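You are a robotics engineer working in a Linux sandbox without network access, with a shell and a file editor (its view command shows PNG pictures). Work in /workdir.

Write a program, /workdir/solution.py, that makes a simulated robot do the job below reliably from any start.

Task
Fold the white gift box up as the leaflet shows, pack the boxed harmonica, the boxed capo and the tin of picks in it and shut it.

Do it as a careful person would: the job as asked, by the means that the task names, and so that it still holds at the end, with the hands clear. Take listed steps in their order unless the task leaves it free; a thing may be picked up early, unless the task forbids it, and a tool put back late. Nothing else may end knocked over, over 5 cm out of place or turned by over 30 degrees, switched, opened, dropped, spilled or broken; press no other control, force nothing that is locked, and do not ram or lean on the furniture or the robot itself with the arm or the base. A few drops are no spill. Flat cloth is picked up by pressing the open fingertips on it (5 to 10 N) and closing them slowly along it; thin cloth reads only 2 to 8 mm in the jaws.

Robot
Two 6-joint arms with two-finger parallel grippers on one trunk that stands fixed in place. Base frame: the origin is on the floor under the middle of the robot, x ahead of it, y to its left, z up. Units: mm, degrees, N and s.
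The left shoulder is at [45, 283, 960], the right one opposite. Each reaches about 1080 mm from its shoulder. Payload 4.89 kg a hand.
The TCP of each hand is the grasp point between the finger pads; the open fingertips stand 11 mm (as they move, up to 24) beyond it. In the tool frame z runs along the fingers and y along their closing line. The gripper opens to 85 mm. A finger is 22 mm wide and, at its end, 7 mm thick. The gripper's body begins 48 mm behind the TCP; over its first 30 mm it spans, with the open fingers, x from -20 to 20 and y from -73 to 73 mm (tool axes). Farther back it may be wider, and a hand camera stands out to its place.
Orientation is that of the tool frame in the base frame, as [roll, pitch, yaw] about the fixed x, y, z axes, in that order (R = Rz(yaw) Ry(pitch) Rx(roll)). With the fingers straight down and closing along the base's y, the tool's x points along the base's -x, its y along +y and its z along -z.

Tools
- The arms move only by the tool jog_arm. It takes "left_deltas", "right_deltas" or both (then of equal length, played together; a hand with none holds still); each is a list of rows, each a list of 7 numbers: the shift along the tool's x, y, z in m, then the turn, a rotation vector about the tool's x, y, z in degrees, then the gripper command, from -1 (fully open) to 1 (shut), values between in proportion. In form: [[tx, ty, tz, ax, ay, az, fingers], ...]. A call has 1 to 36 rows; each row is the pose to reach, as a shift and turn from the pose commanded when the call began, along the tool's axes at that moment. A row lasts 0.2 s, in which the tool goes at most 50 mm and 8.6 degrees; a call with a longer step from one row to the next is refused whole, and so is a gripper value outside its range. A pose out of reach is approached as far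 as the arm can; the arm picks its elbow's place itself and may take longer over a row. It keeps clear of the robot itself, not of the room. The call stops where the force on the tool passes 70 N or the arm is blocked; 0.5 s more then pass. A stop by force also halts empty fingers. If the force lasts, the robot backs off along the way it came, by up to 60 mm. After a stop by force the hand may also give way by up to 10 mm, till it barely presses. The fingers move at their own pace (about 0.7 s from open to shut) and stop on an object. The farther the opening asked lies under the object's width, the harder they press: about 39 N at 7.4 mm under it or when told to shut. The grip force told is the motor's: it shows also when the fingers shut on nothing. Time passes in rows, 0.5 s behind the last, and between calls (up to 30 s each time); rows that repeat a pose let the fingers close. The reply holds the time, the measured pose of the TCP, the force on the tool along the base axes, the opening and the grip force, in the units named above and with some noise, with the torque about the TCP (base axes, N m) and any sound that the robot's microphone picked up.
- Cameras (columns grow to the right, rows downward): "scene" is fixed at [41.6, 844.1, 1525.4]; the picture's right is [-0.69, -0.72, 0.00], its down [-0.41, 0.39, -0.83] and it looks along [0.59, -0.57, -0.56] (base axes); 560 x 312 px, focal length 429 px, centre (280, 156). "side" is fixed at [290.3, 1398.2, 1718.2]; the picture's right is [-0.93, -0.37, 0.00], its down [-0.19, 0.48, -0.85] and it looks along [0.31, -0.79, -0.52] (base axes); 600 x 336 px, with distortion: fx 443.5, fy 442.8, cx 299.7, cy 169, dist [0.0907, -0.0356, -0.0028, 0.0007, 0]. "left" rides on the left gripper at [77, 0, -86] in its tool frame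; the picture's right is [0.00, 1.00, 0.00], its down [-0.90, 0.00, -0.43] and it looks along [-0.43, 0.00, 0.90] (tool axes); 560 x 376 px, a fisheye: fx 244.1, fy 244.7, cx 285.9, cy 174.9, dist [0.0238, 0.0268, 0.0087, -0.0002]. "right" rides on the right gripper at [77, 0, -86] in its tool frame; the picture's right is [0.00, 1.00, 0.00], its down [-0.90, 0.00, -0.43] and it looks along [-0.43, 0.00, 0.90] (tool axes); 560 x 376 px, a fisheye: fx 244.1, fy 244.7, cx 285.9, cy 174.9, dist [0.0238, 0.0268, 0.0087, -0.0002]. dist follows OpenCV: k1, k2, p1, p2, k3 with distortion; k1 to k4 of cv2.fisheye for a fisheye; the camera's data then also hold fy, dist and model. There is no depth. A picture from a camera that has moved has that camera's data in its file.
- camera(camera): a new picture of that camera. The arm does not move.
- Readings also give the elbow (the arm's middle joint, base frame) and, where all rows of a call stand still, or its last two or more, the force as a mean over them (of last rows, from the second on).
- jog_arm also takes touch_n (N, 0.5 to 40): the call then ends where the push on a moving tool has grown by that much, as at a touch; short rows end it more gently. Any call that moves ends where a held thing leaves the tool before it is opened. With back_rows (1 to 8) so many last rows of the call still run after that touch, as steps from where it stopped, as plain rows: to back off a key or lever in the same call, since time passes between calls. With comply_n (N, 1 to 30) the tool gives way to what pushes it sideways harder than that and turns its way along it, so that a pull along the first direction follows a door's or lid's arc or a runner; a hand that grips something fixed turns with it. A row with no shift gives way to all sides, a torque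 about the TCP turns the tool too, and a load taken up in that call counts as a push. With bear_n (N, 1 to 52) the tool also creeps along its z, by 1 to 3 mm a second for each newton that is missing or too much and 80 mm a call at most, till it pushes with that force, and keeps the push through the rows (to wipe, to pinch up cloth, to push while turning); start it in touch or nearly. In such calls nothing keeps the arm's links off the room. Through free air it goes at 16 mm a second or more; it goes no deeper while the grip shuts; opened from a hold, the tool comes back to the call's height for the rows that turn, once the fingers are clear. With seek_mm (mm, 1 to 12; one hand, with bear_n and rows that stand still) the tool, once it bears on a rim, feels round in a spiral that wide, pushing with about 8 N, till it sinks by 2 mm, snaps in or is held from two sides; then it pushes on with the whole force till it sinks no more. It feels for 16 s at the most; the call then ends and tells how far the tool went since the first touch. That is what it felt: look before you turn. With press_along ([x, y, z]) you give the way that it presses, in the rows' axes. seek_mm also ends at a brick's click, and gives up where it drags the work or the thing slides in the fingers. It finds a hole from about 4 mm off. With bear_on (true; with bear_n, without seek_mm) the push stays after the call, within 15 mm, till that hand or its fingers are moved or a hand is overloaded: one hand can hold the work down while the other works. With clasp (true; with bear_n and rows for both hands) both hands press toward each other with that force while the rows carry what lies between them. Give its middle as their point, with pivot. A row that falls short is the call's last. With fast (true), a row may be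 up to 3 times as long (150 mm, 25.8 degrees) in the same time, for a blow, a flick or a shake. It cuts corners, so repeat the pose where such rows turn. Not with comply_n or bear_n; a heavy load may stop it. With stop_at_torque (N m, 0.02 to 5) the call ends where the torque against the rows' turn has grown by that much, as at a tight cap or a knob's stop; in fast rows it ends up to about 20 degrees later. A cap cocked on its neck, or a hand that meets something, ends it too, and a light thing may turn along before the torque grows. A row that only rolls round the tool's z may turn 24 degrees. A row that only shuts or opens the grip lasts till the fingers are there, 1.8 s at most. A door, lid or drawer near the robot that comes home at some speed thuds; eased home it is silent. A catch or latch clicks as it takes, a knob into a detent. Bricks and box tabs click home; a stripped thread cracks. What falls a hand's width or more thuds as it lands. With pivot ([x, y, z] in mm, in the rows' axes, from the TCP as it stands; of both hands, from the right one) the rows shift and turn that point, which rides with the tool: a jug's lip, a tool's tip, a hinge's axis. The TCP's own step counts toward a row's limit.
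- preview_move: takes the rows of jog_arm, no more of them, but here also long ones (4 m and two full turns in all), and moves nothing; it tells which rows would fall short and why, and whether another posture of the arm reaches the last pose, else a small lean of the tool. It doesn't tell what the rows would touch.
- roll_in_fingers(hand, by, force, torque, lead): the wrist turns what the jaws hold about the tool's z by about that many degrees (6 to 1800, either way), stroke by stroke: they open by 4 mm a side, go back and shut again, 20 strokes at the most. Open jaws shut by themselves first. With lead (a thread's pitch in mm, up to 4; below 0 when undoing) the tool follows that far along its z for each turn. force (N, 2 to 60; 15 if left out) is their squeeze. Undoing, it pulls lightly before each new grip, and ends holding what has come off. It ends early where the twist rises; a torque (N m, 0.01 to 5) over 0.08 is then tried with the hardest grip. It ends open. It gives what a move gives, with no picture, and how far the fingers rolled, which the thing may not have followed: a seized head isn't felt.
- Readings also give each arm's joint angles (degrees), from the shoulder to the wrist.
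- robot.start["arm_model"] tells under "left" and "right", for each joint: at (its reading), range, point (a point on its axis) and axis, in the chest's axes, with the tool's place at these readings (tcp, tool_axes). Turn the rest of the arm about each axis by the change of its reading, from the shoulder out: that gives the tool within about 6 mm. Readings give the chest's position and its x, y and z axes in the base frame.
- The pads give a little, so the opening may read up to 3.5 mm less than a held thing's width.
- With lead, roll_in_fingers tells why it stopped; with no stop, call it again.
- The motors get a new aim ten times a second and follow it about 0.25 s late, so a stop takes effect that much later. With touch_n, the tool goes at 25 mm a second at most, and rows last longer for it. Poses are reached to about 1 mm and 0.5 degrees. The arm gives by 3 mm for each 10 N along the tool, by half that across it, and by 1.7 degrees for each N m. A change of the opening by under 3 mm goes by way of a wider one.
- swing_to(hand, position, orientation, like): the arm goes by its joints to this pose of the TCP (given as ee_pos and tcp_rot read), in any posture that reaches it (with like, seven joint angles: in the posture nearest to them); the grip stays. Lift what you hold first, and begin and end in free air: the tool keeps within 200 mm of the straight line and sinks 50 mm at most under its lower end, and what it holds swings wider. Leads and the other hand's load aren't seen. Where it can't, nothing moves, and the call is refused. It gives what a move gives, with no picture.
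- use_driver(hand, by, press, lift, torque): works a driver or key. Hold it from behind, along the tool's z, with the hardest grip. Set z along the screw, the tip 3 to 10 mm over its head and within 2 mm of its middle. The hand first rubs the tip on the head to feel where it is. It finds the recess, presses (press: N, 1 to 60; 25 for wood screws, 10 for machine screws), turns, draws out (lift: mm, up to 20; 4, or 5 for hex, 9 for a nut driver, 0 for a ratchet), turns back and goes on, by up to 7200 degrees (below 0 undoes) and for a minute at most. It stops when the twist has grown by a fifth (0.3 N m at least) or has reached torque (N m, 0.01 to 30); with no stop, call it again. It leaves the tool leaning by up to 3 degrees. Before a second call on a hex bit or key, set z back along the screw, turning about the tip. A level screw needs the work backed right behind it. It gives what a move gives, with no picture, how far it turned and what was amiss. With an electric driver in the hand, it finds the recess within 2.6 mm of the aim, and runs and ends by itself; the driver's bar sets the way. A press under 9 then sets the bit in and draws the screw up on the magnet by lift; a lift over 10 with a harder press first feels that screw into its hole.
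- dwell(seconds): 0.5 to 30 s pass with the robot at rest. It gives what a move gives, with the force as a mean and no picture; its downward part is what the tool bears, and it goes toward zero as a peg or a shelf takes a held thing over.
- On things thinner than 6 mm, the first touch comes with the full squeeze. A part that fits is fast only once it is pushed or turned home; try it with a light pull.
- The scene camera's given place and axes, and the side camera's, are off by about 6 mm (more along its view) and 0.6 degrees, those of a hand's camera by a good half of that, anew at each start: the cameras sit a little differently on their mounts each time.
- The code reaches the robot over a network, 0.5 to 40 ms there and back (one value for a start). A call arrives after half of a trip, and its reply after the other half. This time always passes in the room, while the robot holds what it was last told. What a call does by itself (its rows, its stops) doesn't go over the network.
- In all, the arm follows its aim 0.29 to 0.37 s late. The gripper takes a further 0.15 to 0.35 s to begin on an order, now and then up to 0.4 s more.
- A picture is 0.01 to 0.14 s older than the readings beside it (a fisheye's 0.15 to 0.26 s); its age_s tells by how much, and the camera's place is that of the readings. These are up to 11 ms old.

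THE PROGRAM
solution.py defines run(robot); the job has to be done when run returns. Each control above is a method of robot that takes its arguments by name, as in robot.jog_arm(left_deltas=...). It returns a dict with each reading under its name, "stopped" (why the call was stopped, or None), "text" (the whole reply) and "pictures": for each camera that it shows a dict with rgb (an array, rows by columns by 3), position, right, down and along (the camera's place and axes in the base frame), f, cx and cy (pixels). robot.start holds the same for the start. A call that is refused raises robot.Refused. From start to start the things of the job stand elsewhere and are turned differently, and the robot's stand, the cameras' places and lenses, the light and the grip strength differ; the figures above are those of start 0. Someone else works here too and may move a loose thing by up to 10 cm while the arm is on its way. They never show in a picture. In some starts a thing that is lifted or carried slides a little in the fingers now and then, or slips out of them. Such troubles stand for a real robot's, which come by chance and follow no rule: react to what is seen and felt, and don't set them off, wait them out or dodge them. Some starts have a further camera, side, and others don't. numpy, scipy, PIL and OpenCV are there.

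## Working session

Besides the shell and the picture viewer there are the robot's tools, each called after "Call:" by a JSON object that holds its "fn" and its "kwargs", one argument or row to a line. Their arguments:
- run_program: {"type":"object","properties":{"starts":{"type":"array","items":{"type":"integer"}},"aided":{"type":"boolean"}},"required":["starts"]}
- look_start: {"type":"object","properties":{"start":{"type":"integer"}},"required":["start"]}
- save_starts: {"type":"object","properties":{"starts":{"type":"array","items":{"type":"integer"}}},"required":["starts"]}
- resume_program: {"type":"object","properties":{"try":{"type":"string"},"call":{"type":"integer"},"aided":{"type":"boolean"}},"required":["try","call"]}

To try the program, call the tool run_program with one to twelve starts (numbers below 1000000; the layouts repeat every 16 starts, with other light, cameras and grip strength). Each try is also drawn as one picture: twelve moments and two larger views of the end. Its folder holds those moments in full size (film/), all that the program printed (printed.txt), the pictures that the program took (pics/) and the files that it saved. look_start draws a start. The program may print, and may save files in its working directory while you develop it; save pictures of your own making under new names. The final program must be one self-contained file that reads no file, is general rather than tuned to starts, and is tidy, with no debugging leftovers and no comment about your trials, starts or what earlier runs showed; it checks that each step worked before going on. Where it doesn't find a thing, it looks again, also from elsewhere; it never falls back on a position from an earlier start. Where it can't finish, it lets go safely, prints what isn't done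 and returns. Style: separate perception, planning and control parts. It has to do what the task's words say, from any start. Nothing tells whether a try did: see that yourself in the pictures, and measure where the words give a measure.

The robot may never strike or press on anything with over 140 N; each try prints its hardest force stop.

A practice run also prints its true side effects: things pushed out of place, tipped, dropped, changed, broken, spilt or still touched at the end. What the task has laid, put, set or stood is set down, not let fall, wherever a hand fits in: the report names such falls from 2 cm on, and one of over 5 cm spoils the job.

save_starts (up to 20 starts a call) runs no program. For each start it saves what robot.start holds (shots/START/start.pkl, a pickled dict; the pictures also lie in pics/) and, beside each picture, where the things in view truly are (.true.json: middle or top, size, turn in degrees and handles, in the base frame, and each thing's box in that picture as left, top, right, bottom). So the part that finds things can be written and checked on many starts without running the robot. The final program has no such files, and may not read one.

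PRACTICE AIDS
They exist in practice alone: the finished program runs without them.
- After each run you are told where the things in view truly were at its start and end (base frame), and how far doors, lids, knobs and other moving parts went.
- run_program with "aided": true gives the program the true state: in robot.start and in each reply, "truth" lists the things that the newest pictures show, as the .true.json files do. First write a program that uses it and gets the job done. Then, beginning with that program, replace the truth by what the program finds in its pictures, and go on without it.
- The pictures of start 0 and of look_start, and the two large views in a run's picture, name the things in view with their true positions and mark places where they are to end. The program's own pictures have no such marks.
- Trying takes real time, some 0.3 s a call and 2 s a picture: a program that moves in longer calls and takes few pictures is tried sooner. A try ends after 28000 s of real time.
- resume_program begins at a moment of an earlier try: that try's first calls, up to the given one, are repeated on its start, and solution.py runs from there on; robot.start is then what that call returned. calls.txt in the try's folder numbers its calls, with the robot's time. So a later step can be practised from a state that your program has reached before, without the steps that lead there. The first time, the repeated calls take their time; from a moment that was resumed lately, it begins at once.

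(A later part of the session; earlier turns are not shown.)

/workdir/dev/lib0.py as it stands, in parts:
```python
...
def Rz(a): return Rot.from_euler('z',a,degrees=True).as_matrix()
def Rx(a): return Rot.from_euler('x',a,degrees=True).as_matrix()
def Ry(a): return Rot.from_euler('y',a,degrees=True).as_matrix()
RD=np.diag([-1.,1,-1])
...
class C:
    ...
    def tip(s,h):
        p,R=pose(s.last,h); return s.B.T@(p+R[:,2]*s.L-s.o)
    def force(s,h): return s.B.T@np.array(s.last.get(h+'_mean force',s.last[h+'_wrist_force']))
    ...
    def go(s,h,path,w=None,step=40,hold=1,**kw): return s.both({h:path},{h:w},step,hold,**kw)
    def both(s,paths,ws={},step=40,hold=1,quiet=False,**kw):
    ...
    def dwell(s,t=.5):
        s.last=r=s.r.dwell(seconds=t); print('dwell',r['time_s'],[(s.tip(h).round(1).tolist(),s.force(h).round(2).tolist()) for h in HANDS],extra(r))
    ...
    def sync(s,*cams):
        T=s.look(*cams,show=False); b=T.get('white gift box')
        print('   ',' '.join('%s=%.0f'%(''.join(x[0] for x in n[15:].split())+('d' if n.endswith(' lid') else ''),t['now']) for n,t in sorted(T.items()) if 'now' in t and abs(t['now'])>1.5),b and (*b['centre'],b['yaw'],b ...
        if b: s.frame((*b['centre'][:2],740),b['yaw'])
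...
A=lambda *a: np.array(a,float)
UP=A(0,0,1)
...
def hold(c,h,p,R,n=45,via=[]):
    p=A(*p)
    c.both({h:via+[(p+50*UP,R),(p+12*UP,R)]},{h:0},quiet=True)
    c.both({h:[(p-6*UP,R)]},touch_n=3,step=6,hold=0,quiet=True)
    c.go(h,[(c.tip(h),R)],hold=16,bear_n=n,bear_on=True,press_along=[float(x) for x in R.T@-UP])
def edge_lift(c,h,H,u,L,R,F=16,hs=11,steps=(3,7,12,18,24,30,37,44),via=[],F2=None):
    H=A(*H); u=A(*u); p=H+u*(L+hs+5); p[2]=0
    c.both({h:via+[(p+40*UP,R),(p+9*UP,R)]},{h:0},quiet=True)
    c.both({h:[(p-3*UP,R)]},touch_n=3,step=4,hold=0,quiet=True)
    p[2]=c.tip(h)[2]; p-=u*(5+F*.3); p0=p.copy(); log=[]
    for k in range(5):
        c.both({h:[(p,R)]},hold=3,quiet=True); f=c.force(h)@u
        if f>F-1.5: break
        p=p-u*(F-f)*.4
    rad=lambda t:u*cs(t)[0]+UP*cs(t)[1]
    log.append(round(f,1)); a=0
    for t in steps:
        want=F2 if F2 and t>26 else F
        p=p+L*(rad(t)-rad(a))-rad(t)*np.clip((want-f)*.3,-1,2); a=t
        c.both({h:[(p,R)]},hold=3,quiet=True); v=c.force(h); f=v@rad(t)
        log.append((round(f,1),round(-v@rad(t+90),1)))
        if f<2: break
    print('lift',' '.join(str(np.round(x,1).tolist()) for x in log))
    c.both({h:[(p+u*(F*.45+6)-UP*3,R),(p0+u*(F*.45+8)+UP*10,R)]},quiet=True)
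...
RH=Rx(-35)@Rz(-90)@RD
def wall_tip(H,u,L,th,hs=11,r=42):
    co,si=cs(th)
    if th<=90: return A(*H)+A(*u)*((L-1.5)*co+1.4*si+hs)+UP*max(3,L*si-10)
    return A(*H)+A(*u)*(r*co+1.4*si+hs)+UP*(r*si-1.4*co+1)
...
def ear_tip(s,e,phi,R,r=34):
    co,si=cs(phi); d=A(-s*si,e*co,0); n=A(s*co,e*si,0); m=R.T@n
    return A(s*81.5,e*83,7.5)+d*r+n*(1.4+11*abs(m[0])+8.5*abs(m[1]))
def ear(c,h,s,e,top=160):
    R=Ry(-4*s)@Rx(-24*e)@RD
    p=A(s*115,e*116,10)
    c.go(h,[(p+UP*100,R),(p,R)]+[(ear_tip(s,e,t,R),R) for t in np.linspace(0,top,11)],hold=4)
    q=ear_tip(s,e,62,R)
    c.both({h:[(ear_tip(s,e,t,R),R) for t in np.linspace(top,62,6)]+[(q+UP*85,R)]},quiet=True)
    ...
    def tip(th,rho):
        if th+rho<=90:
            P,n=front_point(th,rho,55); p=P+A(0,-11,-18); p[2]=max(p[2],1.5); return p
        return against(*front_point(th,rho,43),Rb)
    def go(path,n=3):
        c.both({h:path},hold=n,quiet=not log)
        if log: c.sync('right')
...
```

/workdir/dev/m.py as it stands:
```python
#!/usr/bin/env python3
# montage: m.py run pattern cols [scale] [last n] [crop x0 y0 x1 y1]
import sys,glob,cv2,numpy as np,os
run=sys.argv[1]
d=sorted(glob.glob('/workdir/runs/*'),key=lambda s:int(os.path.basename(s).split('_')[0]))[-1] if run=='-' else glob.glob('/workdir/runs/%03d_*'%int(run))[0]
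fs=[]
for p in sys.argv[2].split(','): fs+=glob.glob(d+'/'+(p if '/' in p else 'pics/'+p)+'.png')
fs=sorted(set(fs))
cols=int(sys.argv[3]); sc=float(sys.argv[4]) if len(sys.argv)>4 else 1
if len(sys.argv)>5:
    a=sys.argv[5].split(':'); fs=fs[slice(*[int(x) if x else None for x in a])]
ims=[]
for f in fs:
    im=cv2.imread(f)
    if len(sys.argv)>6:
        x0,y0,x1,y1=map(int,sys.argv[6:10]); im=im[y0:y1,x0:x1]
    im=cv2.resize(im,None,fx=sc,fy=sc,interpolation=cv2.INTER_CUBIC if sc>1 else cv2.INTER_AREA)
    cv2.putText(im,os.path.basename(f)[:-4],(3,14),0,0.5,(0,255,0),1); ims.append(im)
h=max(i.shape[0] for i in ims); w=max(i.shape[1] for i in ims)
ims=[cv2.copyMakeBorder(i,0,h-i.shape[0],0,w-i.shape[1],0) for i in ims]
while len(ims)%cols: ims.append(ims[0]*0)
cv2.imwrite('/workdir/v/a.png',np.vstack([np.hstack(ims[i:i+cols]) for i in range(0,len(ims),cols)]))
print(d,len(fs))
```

Call:
{"fn": "resume_program", "kwargs": {
  "try": "runs/030_start3",
  "call": 60,
  "aided": true
}}

```text
start 3: the program ran to its end; ended at 241 s after 21 calls; force stops 0; side effects: fan box is still touched; picture: runs/031_start3/film.png
truly, at the start (base frame, mm): white gift box middle [755.0, -102.0, 741.0], turned 2.0 degrees; boxed harmonica middle [786.0, 318.0, 750.0], turned -90.0 degrees; white gift box inside top [755.0, -100.0, 743.0], turned 2.0 degrees; boxed capo middle [643.0, -340.0, 749.0], turned 12.0 degrees; tin of picks middle [680.0, 300.0, 748.0], turned 13.0 degrees; white gift box lid flap middle [746.0, 223.0, 741.0], turned to -0.0 degrees (shut 90.0, open 0.0); white gift box lid middle [749.0, 119.0, 741.0], turned to 0.0 degrees (shut 90.0, open 0.0); white gift box left lid wing middle [651.0, 120.0, 741.0], turned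 to 0.0 degrees (shut 90.0, open 0.0); white gift box left front ear middle [650.0, -217.0, 741.0], turned to -0.0 degrees (shut 90.0, open 0.0); white gift box right lid wing middle [846.0, 125.0, 741.0], turned to 0.0 degrees (shut 90.0, open 0.0); white gift box wall top middle [759.0, -245.0, 741.0], turned to -0.0 degrees (shut 90.0, open 0.0); white gift box inner wall middle [760.0, -274.0, 741.0], turned to -0.0 degrees (shut 90.0, open 0.0); white gift box front wall middle [758.0, -215.0, 741.0], turned to -0.0 degrees (shut 90.0, open 0.0); white gift box left side middle [647.0, -105.0, 741.0], turned to -0.0 degrees (shut 90.0, open 0.0); white gift box back wall middle [752.0, 11.0, 741.0], turned to -0.0 degrees (shut 90.0, open 0.0); white gift box left back ear middle [644.0, 8.0, 741.0], turned to 0.0 degrees (shut 90.0, open 0.0)
truly, at the end (base frame, mm): white gift box middle [758.0, -102.0, 741.0], turned 1.0 degrees; boxed harmonica middle [786.0, 318.0, 750.0], turned -90.0 degrees; white gift box inside top [758.0, -100.0, 743.0], turned 1.0 degrees; boxed capo middle [643.0, -340.0, 749.0], turned 12.0 degrees; tin of picks middle [680.0, 300.0, 748.0], turned 13.0 degrees; white gift box inner wall middle [759.0, -199.0, 802.0], turned to 71.4 degrees (shut 90.0, open 0.0); white gift box wall top middle [759.0, -221.0, 787.0], turned to 29.8 degrees (shut 90.0, open 0.0); white gift box back wall middle [757.0, 12.0, 742.0], turned to 0.5 degrees (shut 90.0, open 0.0); white gift box left front ear middle [706.0, -187.0, 769.0], turned to 85.9 degrees (shut 90.0, open 0.0); white gift box front wall middle [759.0, -205.0, 762.0], turned to 51.8 degrees (shut 90.0, open 0.0); white gift box right side middle [840.0, -101.0, 768.0], turned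 to 88.2 degrees (shut 90.0, open 0.0); white gift box left side middle [676.0, -103.0, 768.0], turned to 88.2 degrees (shut 90.0, open 0.0); white gift box right front ear middle [812.0, -186.0, 769.0], turned to 85.9 degrees (shut 90.0, open 0.0); white gift box right back ear middle [848.0, 11.0, 768.0], turned to -17.1 degrees (shut 90.0, open 0.0); white gift box left back ear middle [664.0, 8.0, 768.0], turned to -19.8 degrees (shut 90.0, open 0.0); white gift box lid middle [755.0, 120.0, 742.0], turned to -0.6 degrees (shut 90.0, open 0.0)
truly, parts that move: white gift box lid flap turns from 90 (shut) to 0 (open) degrees: -0 at the start, -0 to -0 on the way, -0 at the end; white gift box lid turns from 90 (shut) to 0 (open) degrees: 0 at the start, -0.6 to 0 on the way, -0.6 at the end; white gift box left lid wing turns from 90 (shut) to 0 (open) degrees: 0 at the start, 0 to 0 on the way, 0 at the end; white gift box left front ear turns from 90 (shut) to 0 (open) degrees: -0 at the start, -0 to 95.6 on the way, 85.9 at the end; white gift box right lid wing turns from 90 (shut) to 0 (open) degrees: 0 at the start, 0 to 0 on the way, -0 at the end; white gift box wall top turns from 90 (shut) to 0 (open) degrees: -0 at the start, -0 to 58.2 on the way, 29.8 at the end; white gift box inner wall turns from 90 (shut) to 0 (open) degrees: -0 at the start, -0 to 121.6 on the way, 71.4 at the end; white gift box front wall turns from 90 (shut) to 0 (open) degrees: -0 at the start, -0.1 to 90.8 on the way, 51.8 at the end
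228.8 right want [  0. -83.   8.] tip [  0.  -81.7   8.7] F [-1.4  1.1  0.3] w 13.3 []
231.1 right want [  0. -83.  26.] tip [ -0.6 -82.1  28.7] F [-0.5  3.8 -0.2] w 13.3 []
    fw=90 iw=121 lbe=-20 lfe=90 ls=88 rbe=-17 rfe=90 rs=88 wt=51 (758.0, -101.0, 741.0, 1.0, 0)
232.6 right want [  0. -83.  22.] tip [ -0.7 -82.1  24.2] F [0.4 2.5 2.4] w 13.3 []
    fw=90 iw=122 lbe=-20 lfe=90 ls=88 rbe=-17 rfe=90 rs=88 wt=52 (758.0, -101.0, 741.0, 1.0, 0)
234.1 right want [  0. -83.  19.] tip [ -0.5 -82.1  20.8] F [0.  2.3 2. ] w 13.3 []
    fw=90 iw=121 lbe=-20 lfe=90 ls=88 rbe=-17 rfe=90 rs=88 wt=52 (758.0, -101.0, 741.0, 1.0, 0)
235.5 right want [  0. -83.  16.] tip [ -0.8 -82.9  17.4] F [0.3 2.7 1.8] w 13.3 []
    fw=90 iw=121 lbe=-20 lfe=90 ls=88 rbe=-17 rfe=90 rs=88 wt=54 (758.0, -101.0, 741.0, 1.0, 0)
237.0 right want [  0. -83.  13.] tip [ -0.7 -82.8  15.9] F [-2.1  2.   5.3] w 13.2 []
    fw=90 iw=121 lbe=-20 lfe=90 ls=88 rbe=-17 rfe=90 rs=88 wt=54 (758.0, -101.0, 741.0, 1.0, 0)
239.3 right want [  0. -83.  13.] tip [ -0.7 -83.   16.4] F [ 0.2 -0.1  1.8] w 30.5 []
    fw=90 iw=116 lbe=-20 lfe=90 ls=88 rbe=-17 rfe=90 rs=88 wt=49 (758.0, -102.0, 741.0, 1.0, 0)
240.6 right want [  0. -83.  90.] tip [  0.1 -84.2  91.8] F [-0.1  0.6 -0.1] w 30.5 []
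    fw=52 iw=71 lbe=-20 lfe=86 ls=88 rbe=-17 rfe=86 rs=88 wt=30 (758.0, -102.0, 741.0, 1.0, 0)
```

```bash
cd /workdir; ls runs/031_start3/pics | tail -20; python3 dev/m.py 31 '*left*,*scene*' 2 1.4 -6:
```

```text
085_right.json
085_right.png
087_right.json
087_right.png
089_right.json
089_right.png
091_right.json
091_right.png
092_left.json
092_left.png
093_scene.json
093_scene.png
095_right.json
095_right.png
097_right.json
097_right.png
098_left.json
098_left.png
099_scene.json
099_scene.png
/workdir/runs/031_start3 6
```

View /workdir/v/a.png

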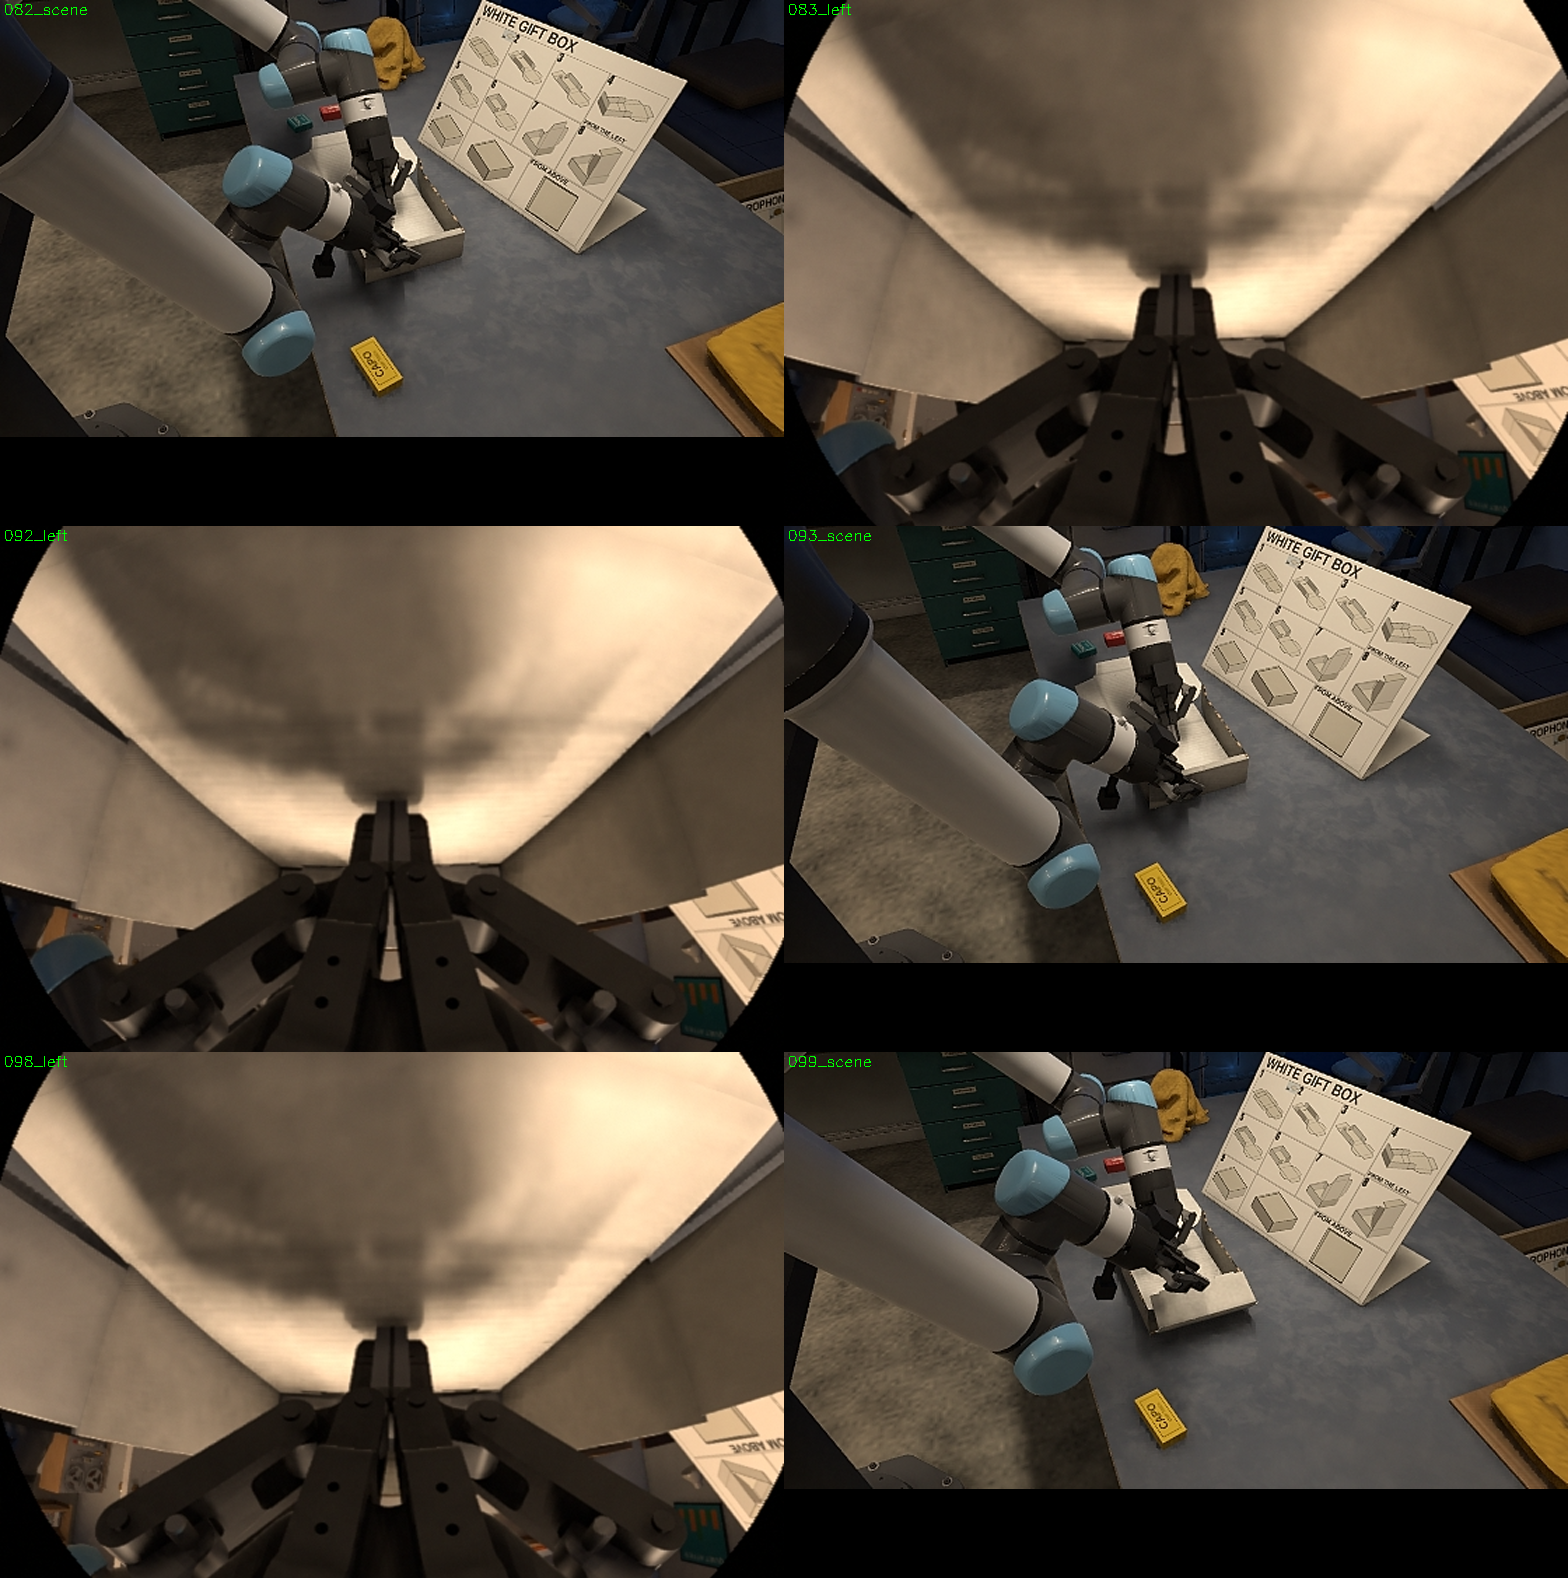

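```bash
cd /workdir; tail -22 runs/031_start3/calls.txt | cut -c1-150 | tr '\n' ';'
cat > dev/e1.py <<'E'
def run(robot):
    c=C(robot,(758,-101,740),1.0); h='right'
    c.w[h]=13
    R=Ry(-45)@RD
    for z in (13,10,7,4):
        c.go(h,[(A(0,-83,z),R)],hold=3); c.sync('right'); print(c.last['right_wrist_torque'])
    c.go(h,[(A(0,-83,4),R,30)]); c.sync('right')
    c.go(h,[(A(0,-83,90),R)]); c.sync('right','scene')
E
dev/mk
```

```text
60 227.8 s jog_arm;61 228.8 s jog_arm;62 231.1 s jog_arm;63 231.1 s camera;64 231.1 s camera;65 231.2 s camera;66 232.6 s jog_arm;67 232.6 s camera;68 234.1 s jog_arm;69 234.1 s camera;70 235.5 s jog_arm;71 235.5 s camera;72 237.0 s jog_arm;73 237.0 s camera;74 237.0 s camera;75 237.0 s camera;76 239.3 s jog_arm;77 239.3 s camera;78 240.6 s jog_arm;79 240.6 s camera;80 240.6 s camera;81 240.7 s camera;     None
[-0.01, -0.02, -0.01]
     None
[-0.01, -0.02, -0.01]
     None
[-0.01, -0.02, -0.01]
     None
[-0.01, -0.02, -0.01]
     None
     None
```

Call:
{"fn": "resume_program", "kwargs": {
  "try": "runs/031_start3",
  "call": 70,
  "aided": true
}}

```text
start 3: the program ran to its end; ended at 245 s after 13 calls; force stops 0; side effects: fan box is still touched; picture: runs/032_start3/film.png
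truly, at the start (base frame, mm): white gift box middle [755.0, -102.0, 741.0], turned 2.0 degrees; boxed harmonica middle [786.0, 318.0, 750.0], turned -90.0 degrees; white gift box inside top [755.0, -100.0, 743.0], turned 2.0 degrees; boxed capo middle [643.0, -340.0, 749.0], turned 12.0 degrees; tin of picks middle [680.0, 300.0, 748.0], turned 13.0 degrees; white gift box lid flap middle [746.0, 223.0, 741.0], turned to -0.0 degrees (shut 90.0, open 0.0); white gift box lid middle [749.0, 119.0, 741.0], turned to 0.0 degrees (shut 90.0, open 0.0); white gift box left lid wing middle [651.0, 120.0, 741.0], turned to 0.0 degrees (shut 90.0, open 0.0); white gift box left front ear middle [650.0, -217.0, 741.0], turned to -0.0 degrees (shut 90.0, open 0.0); white gift box right lid wing middle [846.0, 125.0, 741.0], turned to 0.0 degrees (shut 90.0, open 0.0); white gift box wall top middle [759.0, -245.0, 741.0], turned to -0.0 degrees (shut 90.0, open 0.0); white gift box inner wall middle [760.0, -274.0, 741.0], turned to -0.0 degrees (shut 90.0, open 0.0); white gift box front wall middle [758.0, -215.0, 741.0], turned to -0.0 degrees (shut 90.0, open 0.0); white gift box left side middle [647.0, -105.0, 741.0], turned to -0.0 degrees (shut 90.0, open 0.0); white gift box back wall middle [752.0, 11.0, 741.0], turned to -0.0 degrees (shut 90.0, open 0.0); white gift box left back ear middle [644.0, 8.0, 741.0], turned to 0.0 degrees (shut 90.0, open 0.0)
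truly, at the end (base frame, mm): white gift box middle [758.0, -102.0, 741.0], turned 1.0 degrees; boxed harmonica middle [786.0, 318.0, 750.0], turned -90.0 degrees; white gift box inside top [758.0, -100.0, 743.0], turned 1.0 degrees; boxed capo middle [643.0, -340.0, 749.0], turned 12.0 degrees; tin of picks middle [680.0, 300.0, 748.0], turned 13.0 degrees; white gift box inner wall middle [759.0, -196.0, 799.0], turned to 71.4 degrees (shut 90.0, open 0.0); white gift box wall top middle [759.0, -221.0, 787.0], turned to 37.7 degrees (shut 90.0, open 0.0); white gift box back wall middle [757.0, 12.0, 742.0], turned to 0.5 degrees (shut 90.0, open 0.0); white gift box left front ear middle [706.0, -187.0, 769.0], turned to 86.0 degrees (shut 90.0, open 0.0); white gift box front wall middle [759.0, -205.0, 763.0], turned to 51.9 degrees (shut 90.0, open 0.0); white gift box right side middle [840.0, -101.0, 768.0], turned to 88.3 degrees (shut 90.0, open 0.0); white gift box left side middle [676.0, -103.0, 768.0], turned to 88.3 degrees (shut 90.0, open 0.0); white gift box right back ear middle [848.0, 11.0, 768.0], turned to -17.1 degrees (shut 90.0, open 0.0); white gift box left back ear middle [664.0, 8.0, 768.0], turned to -19.8 degrees (shut 90.0, open 0.0); white gift box lid middle [755.0, 120.0, 742.0], turned to -0.6 degrees (shut 90.0, open 0.0); white gift box right lid wing middle [853.0, 124.0, 742.0], turned to -0.0 degrees (shut 90.0, open 0.0)
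truly, parts that move: white gift box lid flap turns from 90 (shut) to 0 (open) degrees: -0 at the start, -0 to -0 on the way, -0 at the end; white gift box lid turns from 90 (shut) to 0 (open) degrees: 0 at the start, -0.6 to 0 on the way, -0.6 at the end; white gift box left lid wing turns from 90 (shut) to 0 (open) degrees: 0 at the start, 0 to 0 on the way, -0 at the end; white gift box left front ear turns from 90 (shut) to 0 (open) degrees: -0 at the start, -0 to 90.1 on the way, 86 at the end; white gift box right lid wing turns from 90 (shut) to 0 (open) degrees: 0 at the start, 0 to 0 on the way, -0 at the end; white gift box wall top turns from 90 (shut) to 0 (open) degrees: -0 at the start, -0 to 69.1 on the way, 37.7 at the end; white gift box inner wall turns from 90 (shut) to 0 (open) degrees: -0 at the start, -0 to 121.6 on the way, 71.4 at the end; white gift box front wall turns from 90 (shut) to 0 (open) degrees: -0 at the start, -0 to 90.5 on the way, 51.9 at the end
236.9 right want [  0. -83.  13.] tip [ -0.2 -83.   15.4] F [-2.4 -1.4  9.1] w 13.0 []
    fw=90 iw=118 lbe=-20 lfe=90 ls=88 rbe=-17 rs=88 wt=58 (758.0, -101.0, 741.0, 1.0, 0)
[0.12, 0.28, 0.16]
238.4 right want [  0. -83.  10.] tip [ -0.3 -82.6  14.5] F [-3.5 -0.  12.8] w 13.0 []
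    fw=90 iw=110 lbe=-20 lfe=90 ls=88 rbe=-17 rs=88 wt=66 (758.0, -101.0, 741.0, 1.0, 0)
[0.08, 0.41, 0.06]
239.9 right want [  0. -83.   7.] tip [ -0.3 -82.6  14. ] F [-2.5  0.9 18. ] w 13.0 []
    fw=90 iw=107 lbe=-20 lfe=90 ls=88 rbe=-17 rs=88 wt=69 (758.0, -102.0, 741.0, 1.0, 0)
[0.02, 0.65, 0.03]
241.4 right want [  0. -83.   4.] tip [ -0.3 -81.8  13.7] F [-5.2  1.3 23. ] w 13.0 []
    fw=90 iw=107 lbe=-20 lfe=90 ls=88 rbe=-17 rs=88 wt=69 (758.0, -102.0, 741.0, 1.0, 0)
[0.06, 0.77, 0.01]
243.7 right want [  0. -83.   4.] tip [ -1.  -82.3  14.6] F [0.1 0.3 2.6] w 30.4 []
    fw=90 iw=107 lbe=-20 lfe=90 ls=88 rbe=-17 rs=88 wt=60 (758.0, -102.0, 741.0, 1.0, 0)
245.2 right want [  0. -83.  90.] tip [  1.7 -83.2  89.6] F [ 0.2  0.4 -0.3] w 30.4 []
    fw=52 iw=71 lbe=-20 lfe=86 ls=88 rbe=-17 rs=88 wt=38 (758.0, -102.0, 741.0, 1.0, 0)
```

```bash
cd /workdir; cat > dev/e1.py <<'E'
def run(robot):
    c=C(robot,(758,-101,740),1.0); h='right'
    c.w[h]=13
    R=Ry(-45)@RD
    c.go(h,[(c.tip(h),R,8.5)]); c.sync('right')
    for z in (13,10,7,4,0,-4):
        c.go(h,[(A(0,-83,z),R)],hold=3); c.sync('right'); print(c.last['right_wrist_torque'])
    c.go(h,[(A(0,-83,-4),R,30)]); c.sync('right')
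    c.go(h,[(A(0,-83,90),R)]); c.sync('right','scene')
E
dev/mk >/dev/null
```

```text
(no output)
```

Call:
{"fn": "resume_program", "kwargs": {
  "try": "runs/031_start3",
  "call": 70,
  "aided": true
}}

```text
start 3: the program ran to its end; ended at 251 s after 19 calls; force stops 0; side effects: fan box is still touched; picture: runs/033_start3/film.png
truly, at the start (base frame, mm): white gift box middle [755.0, -102.0, 741.0], turned 2.0 degrees; boxed harmonica middle [786.0, 318.0, 750.0], turned -90.0 degrees; white gift box inside top [755.0, -100.0, 743.0], turned 2.0 degrees; boxed capo middle [643.0, -340.0, 749.0], turned 12.0 degrees; tin of picks middle [680.0, 300.0, 748.0], turned 13.0 degrees; white gift box lid flap middle [746.0, 223.0, 741.0], turned to -0.0 degrees (shut 90.0, open 0.0); white gift box lid middle [749.0, 119.0, 741.0], turned to 0.0 degrees (shut 90.0, open 0.0); white gift box left lid wing middle [651.0, 120.0, 741.0], turned to 0.0 degrees (shut 90.0, open 0.0); white gift box left front ear middle [650.0, -217.0, 741.0], turned to -0.0 degrees (shut 90.0, open 0.0); white gift box right lid wing middle [846.0, 125.0, 741.0], turned to 0.0 degrees (shut 90.0, open 0.0); white gift box wall top middle [759.0, -245.0, 741.0], turned to -0.0 degrees (shut 90.0, open 0.0); white gift box inner wall middle [760.0, -274.0, 741.0], turned to -0.0 degrees (shut 90.0, open 0.0); white gift box front wall middle [758.0, -215.0, 741.0], turned to -0.0 degrees (shut 90.0, open 0.0); white gift box left side middle [647.0, -105.0, 741.0], turned to -0.0 degrees (shut 90.0, open 0.0); white gift box back wall middle [752.0, 11.0, 741.0], turned to -0.0 degrees (shut 90.0, open 0.0); white gift box left back ear middle [644.0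, 8.0, 741.0], turned to 0.0 degrees (shut 90.0, open 0.0)
truly, at the end (base frame, mm): white gift box middle [758.0, -101.0, 741.0], turned 1.0 degrees; boxed harmonica middle [786.0, 318.0, 750.0], turned -90.0 degrees; white gift box inside top [758.0, -100.0, 743.0], turned 1.0 degrees; boxed capo middle [643.0, -340.0, 749.0], turned 12.0 degrees; tin of picks middle [680.0, 300.0, 748.0], turned 13.0 degrees; white gift box wall top middle [759.0, -185.0, 795.0], turned to 78.8 degrees (shut 90.0, open 0.0); white gift box back wall middle [757.0, 12.0, 742.0], turned to 0.5 degrees (shut 90.0, open 0.0); white gift box inner wall middle [759.0, -181.0, 770.0], turned to 100.3 degrees (shut 90.0, open 0.0); white gift box front wall middle [759.0, -188.0, 768.0], turned to 89.6 degrees (shut 90.0, open 0.0); white gift box left front ear middle [707.0, -186.0, 769.0], turned to 89.6 degrees (shut 90.0, open 0.0); white gift box right side middle [840.0, -100.0, 768.0], turned to 88.8 degrees (shut 90.0, open 0.0); white gift box left side middle [676.0, -103.0, 768.0], turned to 88.8 degrees (shut 90.0, open 0.0); white gift box right back ear middle [847.0, 11.0, 768.0], turned to -17.1 degrees (shut 90.0, open 0.0); white gift box left back ear middle [665.0, 8.0, 768.0], turned to -19.8 degrees (shut 90.0, open 0.0); white gift box lid middle [755.0, 120.0, 742.0], turned to -0.6 degrees (shut 90.0, open 0.0); white gift box right lid wing middle [853.0, 125.0, 742.0], turned to -0.0 degrees (shut 90.0, open 0.0)
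truly, parts that move: white gift box lid flap turns from 90 (shut) to 0 (open) degrees: -0 at the start, -0 to -0 on the way, -0 at the end; white gift box lid turns from 90 (shut) to 0 (open) degrees: 0 at the start, -0.6 to 0 on the way, -0.6 at the end; white gift box left lid wing turns from 90 (shut) to 0 (open) degrees: 0 at the start, 0 to 0 on the way, 0 at the end; white gift box left front ear turns from 90 (shut) to 0 (open) degrees: -0 at the start, -0 to 90 on the way, 89.6 at the end; white gift box right lid wing turns from 90 (shut) to 0 (open) degrees: 0 at the start, 0 to 0 on the way, -0 at the end; white gift box wall top turns from 90 (shut) to 0 (open) degrees: -0 at the start, -0 to 80.2 on the way, 78.8 at the end; white gift box inner wall turns from 90 (shut) to 0 (open) degrees: -0 at the start, -0 to 121.4 on the way, 100.3 at the end; white gift box front wall turns from 90 (shut) to 0 (open) degrees: -0 at the start, -0 to 90.5 on the way, 89.6 at the end
236.6 right want [ -0.9 -82.7  17.4] tip [ -1.  -83.3  17. ] F [-1.  -3.   1.6] w 10.2 []
    fw=90 iw=121 lbe=-20 lfe=90 ls=88 rbe=-17 rs=88 wt=57 (758.0, -101.0, 741.0, 1.0, 0)
238.0 right want [  0. -83.  13.] tip [ -0.4 -83.4  16.2] F [-5.6 -4.5  9.7] w 9.5 []
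    fw=90 iw=120 lbe=-20 lfe=90 ls=88 rbe=-17 rs=88 wt=60 (758.0, -101.0, 741.0, 1.0, 0)
[-0.09, 0.07, -0.08]
240.4 right want [  0. -83.  10.] tip [ -0.9 -83.3  14.9] F [-5.8 -3.1 13.2] w 10.5 ['stopped in row 4 (right hand): the held thing left the tool; the commanded pose is now the measured one']
    fw=90 iw=113 lbe=-20 lfe=90 ls=88 rbe=-17 rs=88 wt=66 (758.0, -101.0, 741.0, 1.0, 0)
[-0.01, 0.25, -0.05]
241.8 right want [  0. -83.   7.] tip [ -0.7 -83.7  14.9] F [-5.6 -4.7 18.6] w 9.1 []
    fw=90 iw=114 lbe=-20 lfe=90 ls=88 rbe=-17 rs=88 wt=66 (758.0, -101.0, 741.0, 1.0, 0)
[-0.15, 0.52, -0.17]
243.3 right want [  0. -83.   4.] tip [ -0.7 -83.6  14.8] F [-6.4 -4.9 24.7] w 9.1 []
    fw=90 iw=114 lbe=-20 lfe=90 ls=88 rbe=-17 rs=88 wt=66 (758.0, -101.0, 741.0, 1.0, 0)
[-0.15, 0.6, -0.17]
244.8 right want [  0. -83.   0.] tip [ -0.6 -83.7  14.6] F [-6.8 -4.9 32.7] w 9.1 []
    fw=90 iw=112 lbe=-20 lfe=90 ls=88 rbe=-17 rs=88 wt=68 (758.0, -101.0, 741.0, 1.0, 0)
[-0.19, 0.69, -0.15]
246.2 right want [  0. -83.  -4.] tip [ -0.4 -83.7  13.3] F [-6.9 -5.  39. ] w 9.8 ['heard: click, click']
    fw=90 iw=100 lbe=-20 lfe=90 ls=89 rbe=-17 rs=89 wt=80 (758.0, -101.0, 741.0, 1.0, 0)
[-0.23, 0.7, -0.31]
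249.1 right want [  0. -83.  -4.] tip [ -0.7 -84.4  13.6] F [0.3 0.3 1.9] w 30.6 []
    fw=90 iw=100 lbe=-20 lfe=90 ls=89 rbe=-17 rs=89 wt=79 (758.0, -101.0, 741.0, 1.0, 0)
250.6 right want [  0. -83.  90.] tip [  1.3 -81.5  88.5] F [-0.4 -0.4  0. ] w 30.6 []
    fw=90 iw=100 lbe=-20 lfe=90 ls=89 rbe=-17 rs=89 wt=79 (758.0, -101.0, 741.0, 1.0, 0)
```

```bash
cd /workdir
cat >> dev/lib0.py <<'E'
RHR=Rx(30)@Rz(90)@RD
def fold(c,h,H,u,L,R,top,wait=0,via=[],r=35,F=14):
    edge_lift(c,h,H,u,L,R,via=via,F=F); c.sync(h)
    T=lambda t:(wall_tip(H,u,L,t,r=r),R)
    c.go(h,[(T(0)[0]+A(*u)*4,R)]+[T(t) for t in list(range(10,top,10))+[top]],hold=4); c.sync(h)
    if wait: c.last=c.r.dwell(seconds=wait)
    c.both({h:[T(t) for t in range(top-10,59,-10)]+[(T(60)[0]+UP*70,R)]},quiet=True); c.sync(h)
E
cat > dev/e1.py <<'E'
def run(robot):
    c=C(robot,(758,-101,740),1.0)
    c.w['right']=30
    c.both({'left':[(A(0,30,40),RH),(A(0,140,140),RH)],'right':[(A(0,-83,130),RD)]},{'right':0},quiet=True)
    hold(c,'right',(0,-25,3),RHR,n=25)
    ear(c,'left',-1,1); c.sync('left')
    ear(c,'left',1,1); c.sync('left')
    c.both({'left':[(A(0,300,150),RD)]},quiet=True)
    hold(c,'right',(0,170,3),RHR,n=45,via=[(A(0,-25,120),RHR),(A(0,170,120),RHR)]); c.sync('left')
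    for s in (-1,1):
        R=Rx(-20)@Ry(-5 if s>0 else 0)@RD
        fold(c,'left',(77*s,248,1.4),(s,0,0),44,R,170,wait=0 if s<0 else 10,via=[(A(s*140,248,110),R)])
    R=Rz(-90)@RD
    fold(c,'left',(0,302.8,1.4),(0,1,0),44,R,140,via=[(A(0,360,110),R)])
    c.sync('scene','side')
E
dev/mk
```

```text
     None
     None
     None
lift -0.2 [-0.2, 0.4]
     None
     None
     None
lift 0.2 [0.2, 0.4]
     None
     None
     None
     None
```

```bash
cd /workdir; python3 dev/mock.py 2>&1 | grep '!!\|Error'; tail -1 runs/033_start3/calls.txt
```

```text
89 250.7 s camera
```

Call:
{"fn": "resume_program", "kwargs": {
  "try": "runs/033_start3",
  "call": 89,
  "aided": true
}}

```text
start 3: the program ran to its end; ended at 378 s after 68 calls; force stops 1, the hardest at 70 N; side effects: fan box lid is still touched; picture: runs/034_start3/film.png
truly, at the start (base frame, mm): white gift box middle [755.0, -102.0, 741.0], turned 2.0 degrees; boxed harmonica middle [786.0, 318.0, 750.0], turned -90.0 degrees; white gift box inside top [755.0, -100.0, 743.0], turned 2.0 degrees; boxed capo middle [643.0, -340.0, 749.0], turned 12.0 degrees; tin of picks middle [680.0, 300.0, 748.0], turned 13.0 degrees; white gift box lid flap middle [746.0, 223.0, 741.0], turned to -0.0 degrees (shut 90.0, open 0.0); white gift box lid middle [749.0, 119.0, 741.0], turned to 0.0 degrees (shut 90.0, open 0.0); white gift box left lid wing middle [651.0, 120.0, 741.0], turned to 0.0 degrees (shut 90.0, open 0.0); white gift box left front ear middle [650.0, -217.0, 741.0], turned to -0.0 degrees (shut 90.0, open 0.0); white gift box right lid wing middle [846.0, 125.0, 741.0], turned to 0.0 degrees (shut 90.0, open 0.0); white gift box wall top middle [759.0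, -245.0, 741.0], turned to -0.0 degrees (shut 90.0, open 0.0); white gift box inner wall middle [760.0, -274.0, 741.0], turned to -0.0 degrees (shut 90.0, open 0.0); white gift box front wall middle [758.0, -215.0, 741.0], turned to -0.0 degrees (shut 90.0, open 0.0); white gift box left side middle [647.0, -105.0, 741.0], turned to -0.0 degrees (shut 90.0, open 0.0); white gift box back wall middle [752.0, 11.0, 741.0], turned to -0.0 degrees (shut 90.0, open 0.0); white gift box left back ear middle [644.0, 8.0, 741.0], turned to 0.0 degrees (shut 90.0, open 0.0)
truly, at the end (base frame, mm): white gift box middle [800.0, -131.0, 742.0], turned -3.0 degrees; boxed harmonica middle [786.0, 318.0, 750.0], turned -90.0 degrees; white gift box inside top [800.0, -129.0, 743.0], turned -3.0 degrees; boxed capo middle [643.0, -340.0, 749.0], turned 12.0 degrees; tin of picks middle [680.0, 300.0, 748.0], turned 13.0 degrees; white gift box back wall middle [806.0, -17.0, 741.0], turned to -0.2 degrees (shut 90.0, open 0.0); white gift box lid middle [811.0, 90.0, 741.0], turned to 0.2 degrees (shut 90.0, open 0.0); white gift box right back ear middle [857.0, -47.0, 769.0], turned to 82.8 degrees (shut 90.0, open 0.0); white gift box left back ear middle [728.0, -14.0, 768.0], turned to 5.8 degrees (shut 90.0, open 0.0); white gift box left lid wing middle [734.0, 98.0, 762.0], turned to 88.8 degrees (shut 90.0, open 0.0); white gift box lid flap middle [816.0, 178.0, 762.0], turned to 71.9 degrees (shut 90.0, open 0.0); white gift box right lid wing middle [909.0, 89.0, 742.0], turned to 0.5 degrees (shut 90.0, open 0.0); white gift box left side middle [719.0, -126.0, 768.0], turned to 91.2 degrees (shut 90.0, open 0.0); white gift box right side middle [882.0, -135.0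, 768.0], turned to 88.6 degrees (shut 90.0, open 0.0); white gift box wall top middle [795.0, -214.0, 795.0], turned to 78.2 degrees (shut 90.0, open 0.0); white gift box front wall middle [795.0, -217.0, 768.0], turned to 89.6 degrees (shut 90.0, open 0.0)
truly, parts that move: white gift box lid flap turns from 90 (shut) to 0 (open) degrees: -0 at the start, -0 to 137.3 on the way, 71.9 at the end; white gift box lid turns from 90 (shut) to 0 (open) degrees: 0 at the start, -0.6 to 0.2 on the way, 0.2 at the end; white gift box left lid wing turns from 90 (shut) to 0 (open) degrees: 0 at the start, 0 to 167.3 on the way, 88.8 at the end; white gift box left front ear turns from 90 (shut) to 0 (open) degrees: -0 at the start, -0 to 90 on the way, 89.6 at the end; white gift box right lid wing turns from 90 (shut) to 0 (open) degrees: 0 at the start, 0 to 0.6 on the way, 0.5 at the end; white gift box wall top turns from 90 (shut) to 0 (open) degrees: -0 at the start, -0 to 80.2 on the way, 78.2 at the end; white gift box inner wall turns from 90 (shut) to 0 (open) degrees: -0 at the start, -0 to 121.4 on the way, 100.9 at the end; white gift box front wall turns from 90 (shut) to 0 (open) degrees: -0 at the start, -0 to 90.5 on the way, 89.6 at the end
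262.3 right want [ -0.7 -26.6   8.4] tip [ -0.6 -26.5   7.8] F [-4.9 -0.7 24.1] w 0.0 []
266.1 left want [-56.6  55.9   7.5] tip [-117.7  114.5    2.3] F [-3.3  0.7  6.6] w 0.0 ['stops so far: 1, the hardest at 70 N', 'stopped in row 17 (left hand): the force on the tool passed its limit at 70 N (the readings are from after the stop); the commanded pose is now the me']
    fw=90 iw=101 lbe=6 lfe=90 ls=91 rbe=-17 rs=89 wt=78 (798.0, -129.0, 741.0, -2.0, 0)
274.7 left want [56.6 55.9  7.5] tip [55.2 56.2  6.5] F [-0.5  0.3 -0.2] w 0.0 ['stops so far: 1, the hardest at 70 N']
    fw=90 iw=101 lbe=6 lfe=90 ls=91 rbe=83 rfe=90 rs=89 wt=78 (798.0, -130.0, 741.0, -2.0, 0)
287.7 right want [  0.8 170.1   8.4] tip [  0.5 170.2   7.7] F [-12.8  -3.7  41.2] w 0.0 ['stops so far: 1, the hardest at 70 N']
    fw=90 iw=101 lbe=6 ls=91 rbe=83 rs=89 wt=78 (798.0, -130.0, 741.0, -2.0, 0)
lift 13.1 [12.6, 0.4] [13.1, 1.8] [13.4, 3.7] [13.1, 5.4] [12.9, 5.8] [14.0, 5.5] [16.6, 5.0] [14.0, 4.3]
    fw=90 iw=101 lbe=6 llw=18 ls=91 rbe=83 rs=89 wt=78 (800.0, -130.0, 742.0, -3.0, 0)
313.0 left want [-53.8 248.    9.9] tip [-52.6 247.7  11.6] F [-1.6 -0.9  2.9] w 0.0 ['stops so far: 1, the hardest at 70 N']
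    iw=101 lbe=6 llw=167 ls=91 rbe=83 rs=89 wt=78 (800.0, -130.0, 742.0, -3.0, 0)
    iw=101 lbe=6 llw=89 ls=91 rbe=83 rs=89 wt=78 (800.0, -130.0, 742.0, -3.0, 0)
lift -0.1 [-0.4, 0.1]
    fw=90 iw=101 ls=91 rbe=83 rs=89 wt=78 (800.0, -130.0, 742.0, -3.0, 0)
335.3 left want [ 53.8 248.    9.9] tip [ 53.4 247.6  10.4] F [ 0.2  0.1 -0.1] w 0.0 ['stops so far: 1, the hardest at 70 N']
    iw=101 lbe=6 llw=89 ls=91 rbe=83 rs=89 wt=78 (800.0, -130.0, 742.0, -3.0, 0)
    iw=101 lbe=6 llw=89 ls=91 rbe=83 rs=89 (800.0, -130.0, 742.0, -3.0, 0)
lift 12.9 [12.9, 1.0] [13.8, 1.8] [13.4, 2.6] [14.2, 3.7] [14.3, 3.5] [14.2, 3.0] [12.0, 2.0] [13.5, 1.8]
    fw=90 iw=101 lfe=90 llw=89 ls=91 lf=22 rbe=83 rs=89 wt=78 (800.0, -131.0, 742.0, -3.0, 0)
374.8 left want [  0.  287.9  26. ] tip [  0.9 287.9  27.3] F [1.  1.1 2.2] w 0.0 ['stops so far: 1, the hardest at 70 N']
    fw=90 iw=101 lbe=6 llw=89 ls=91 lf=137 rbe=83 rs=89 wt=78 (800.0, -131.0, 742.0, -3.0, 0)
    fw=90 iw=101 lfe=90 llw=89 ls=91 lf=72 rbe=83 rs=89 wt=78 (800.0, -131.0, 742.0, -3.0, 0)
    fw=90 iw=101 lfe=90 llw=89 ls=91 lf=72 rbe=83 rs=89 wt=78 (800.0, -131.0, 742.0, -3.0, 0)
```

```bash
cd /workdir; tail -70 runs/034_start3/calls.txt | head -20 | tr '\n' ';'; ls runs/034_start3/film runs/034_start3/pics | tr '\n' ' '
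```

```text
88 250.6 s camera;89 250.7 s camera;90 253.6 s jog_arm;91 257.0 s jog_arm;92 258.3 s jog_arm;93 262.3 s jog_arm;94 266.1 s jog_arm;95 269.2 s jog_arm;96 269.2 s camera;97 274.7 s jog_arm;98 277.3 s jog_arm;99 277.3 s camera;100 279.2 s jog_arm;101 282.4 s jog_arm;102 283.6 s jog_arm;103 287.7 s jog_arm;104 287.7 s camera;105 290.8 s jog_arm;106 292.3 s jog_arm;107 293.8 s jog_arm;runs/034_start3/film: 00_234s.png 01_249s.png 02_251s.png 03_266s.png 04_282s.png 05_298s.png 06_316s.png 07_335s.png 08_353s.png 09_375s.png 10_378s.png 11_378s.png  runs/034_start3/pics: 112_scene.json 112_scene.png 120_left.json 120_left.png 123_left.json 123_left.png 129_left.json 129_left.png 144_left.json 144_left.png 146_left.json 146_left.png 149_left.json 149_left.png 159_left.json 159_left.png 162_left.json 162_left.png 165_left.json 165_left.png 180_left.json 180_left.png 183_left.json 183_left.png 185_left.json 185_left.png 186_scene.json 186_scene.png 187_side.json 187_side.png 
```

View /workdir/runs/034_start3/film.png

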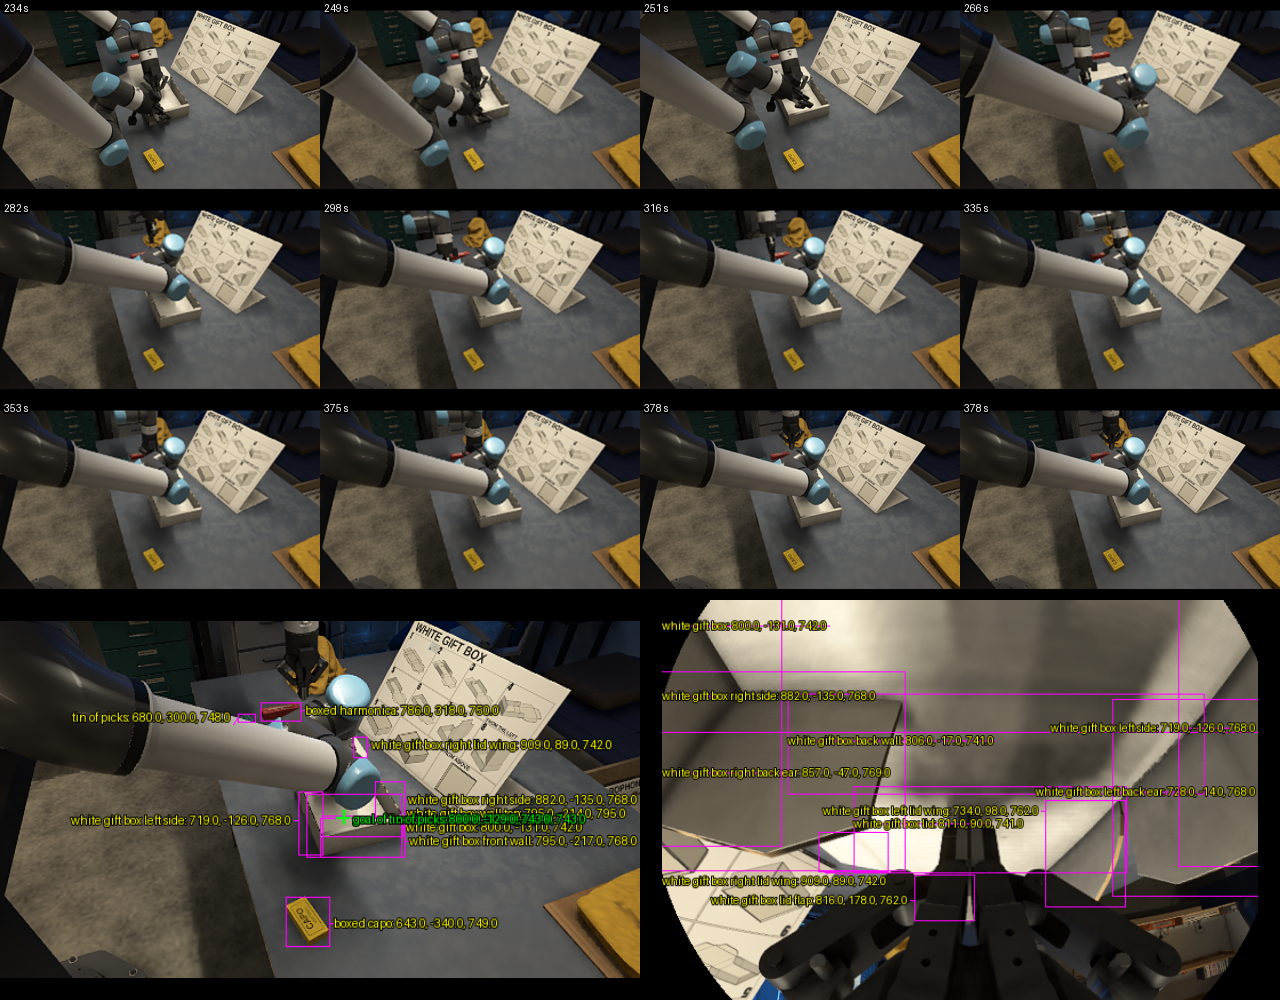

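```bash
cd /workdir; python3 - <<'E'
s=open('dev/lib0.py').read()
s=s.replace("""    p=A(s*115,e*116,10)
    c.go(h,[(p+UP*100,R),(p,R)]+[(ear_tip(s,e,t,R),R) for t in np.linspace(0,top,11)],hold=4)""","""    p=A(s*132,e*108,10)
    c.go(h,[(p+UP*90,R),(p+UP*50,R)]); c.go(h,[(p,R)],touch_n=5)
    c.go(h,[(ear_tip(s,e,t,R),R) for t in np.linspace(-20,top,12)],hold=4)""")
s=s.replace("p[2]=c.tip(h)[2]; p-=u","print('touch',c.tip(h).round(1),c.force(h).round(1)); p[2]=c.tip(h)[2]; p-=u")
open('dev/lib0.py','w').write(s)
E
dev/mk >/dev/null; python3 dev/mock.py 2>&1 | grep '!!\|Error'
```

```text
(no output)
```

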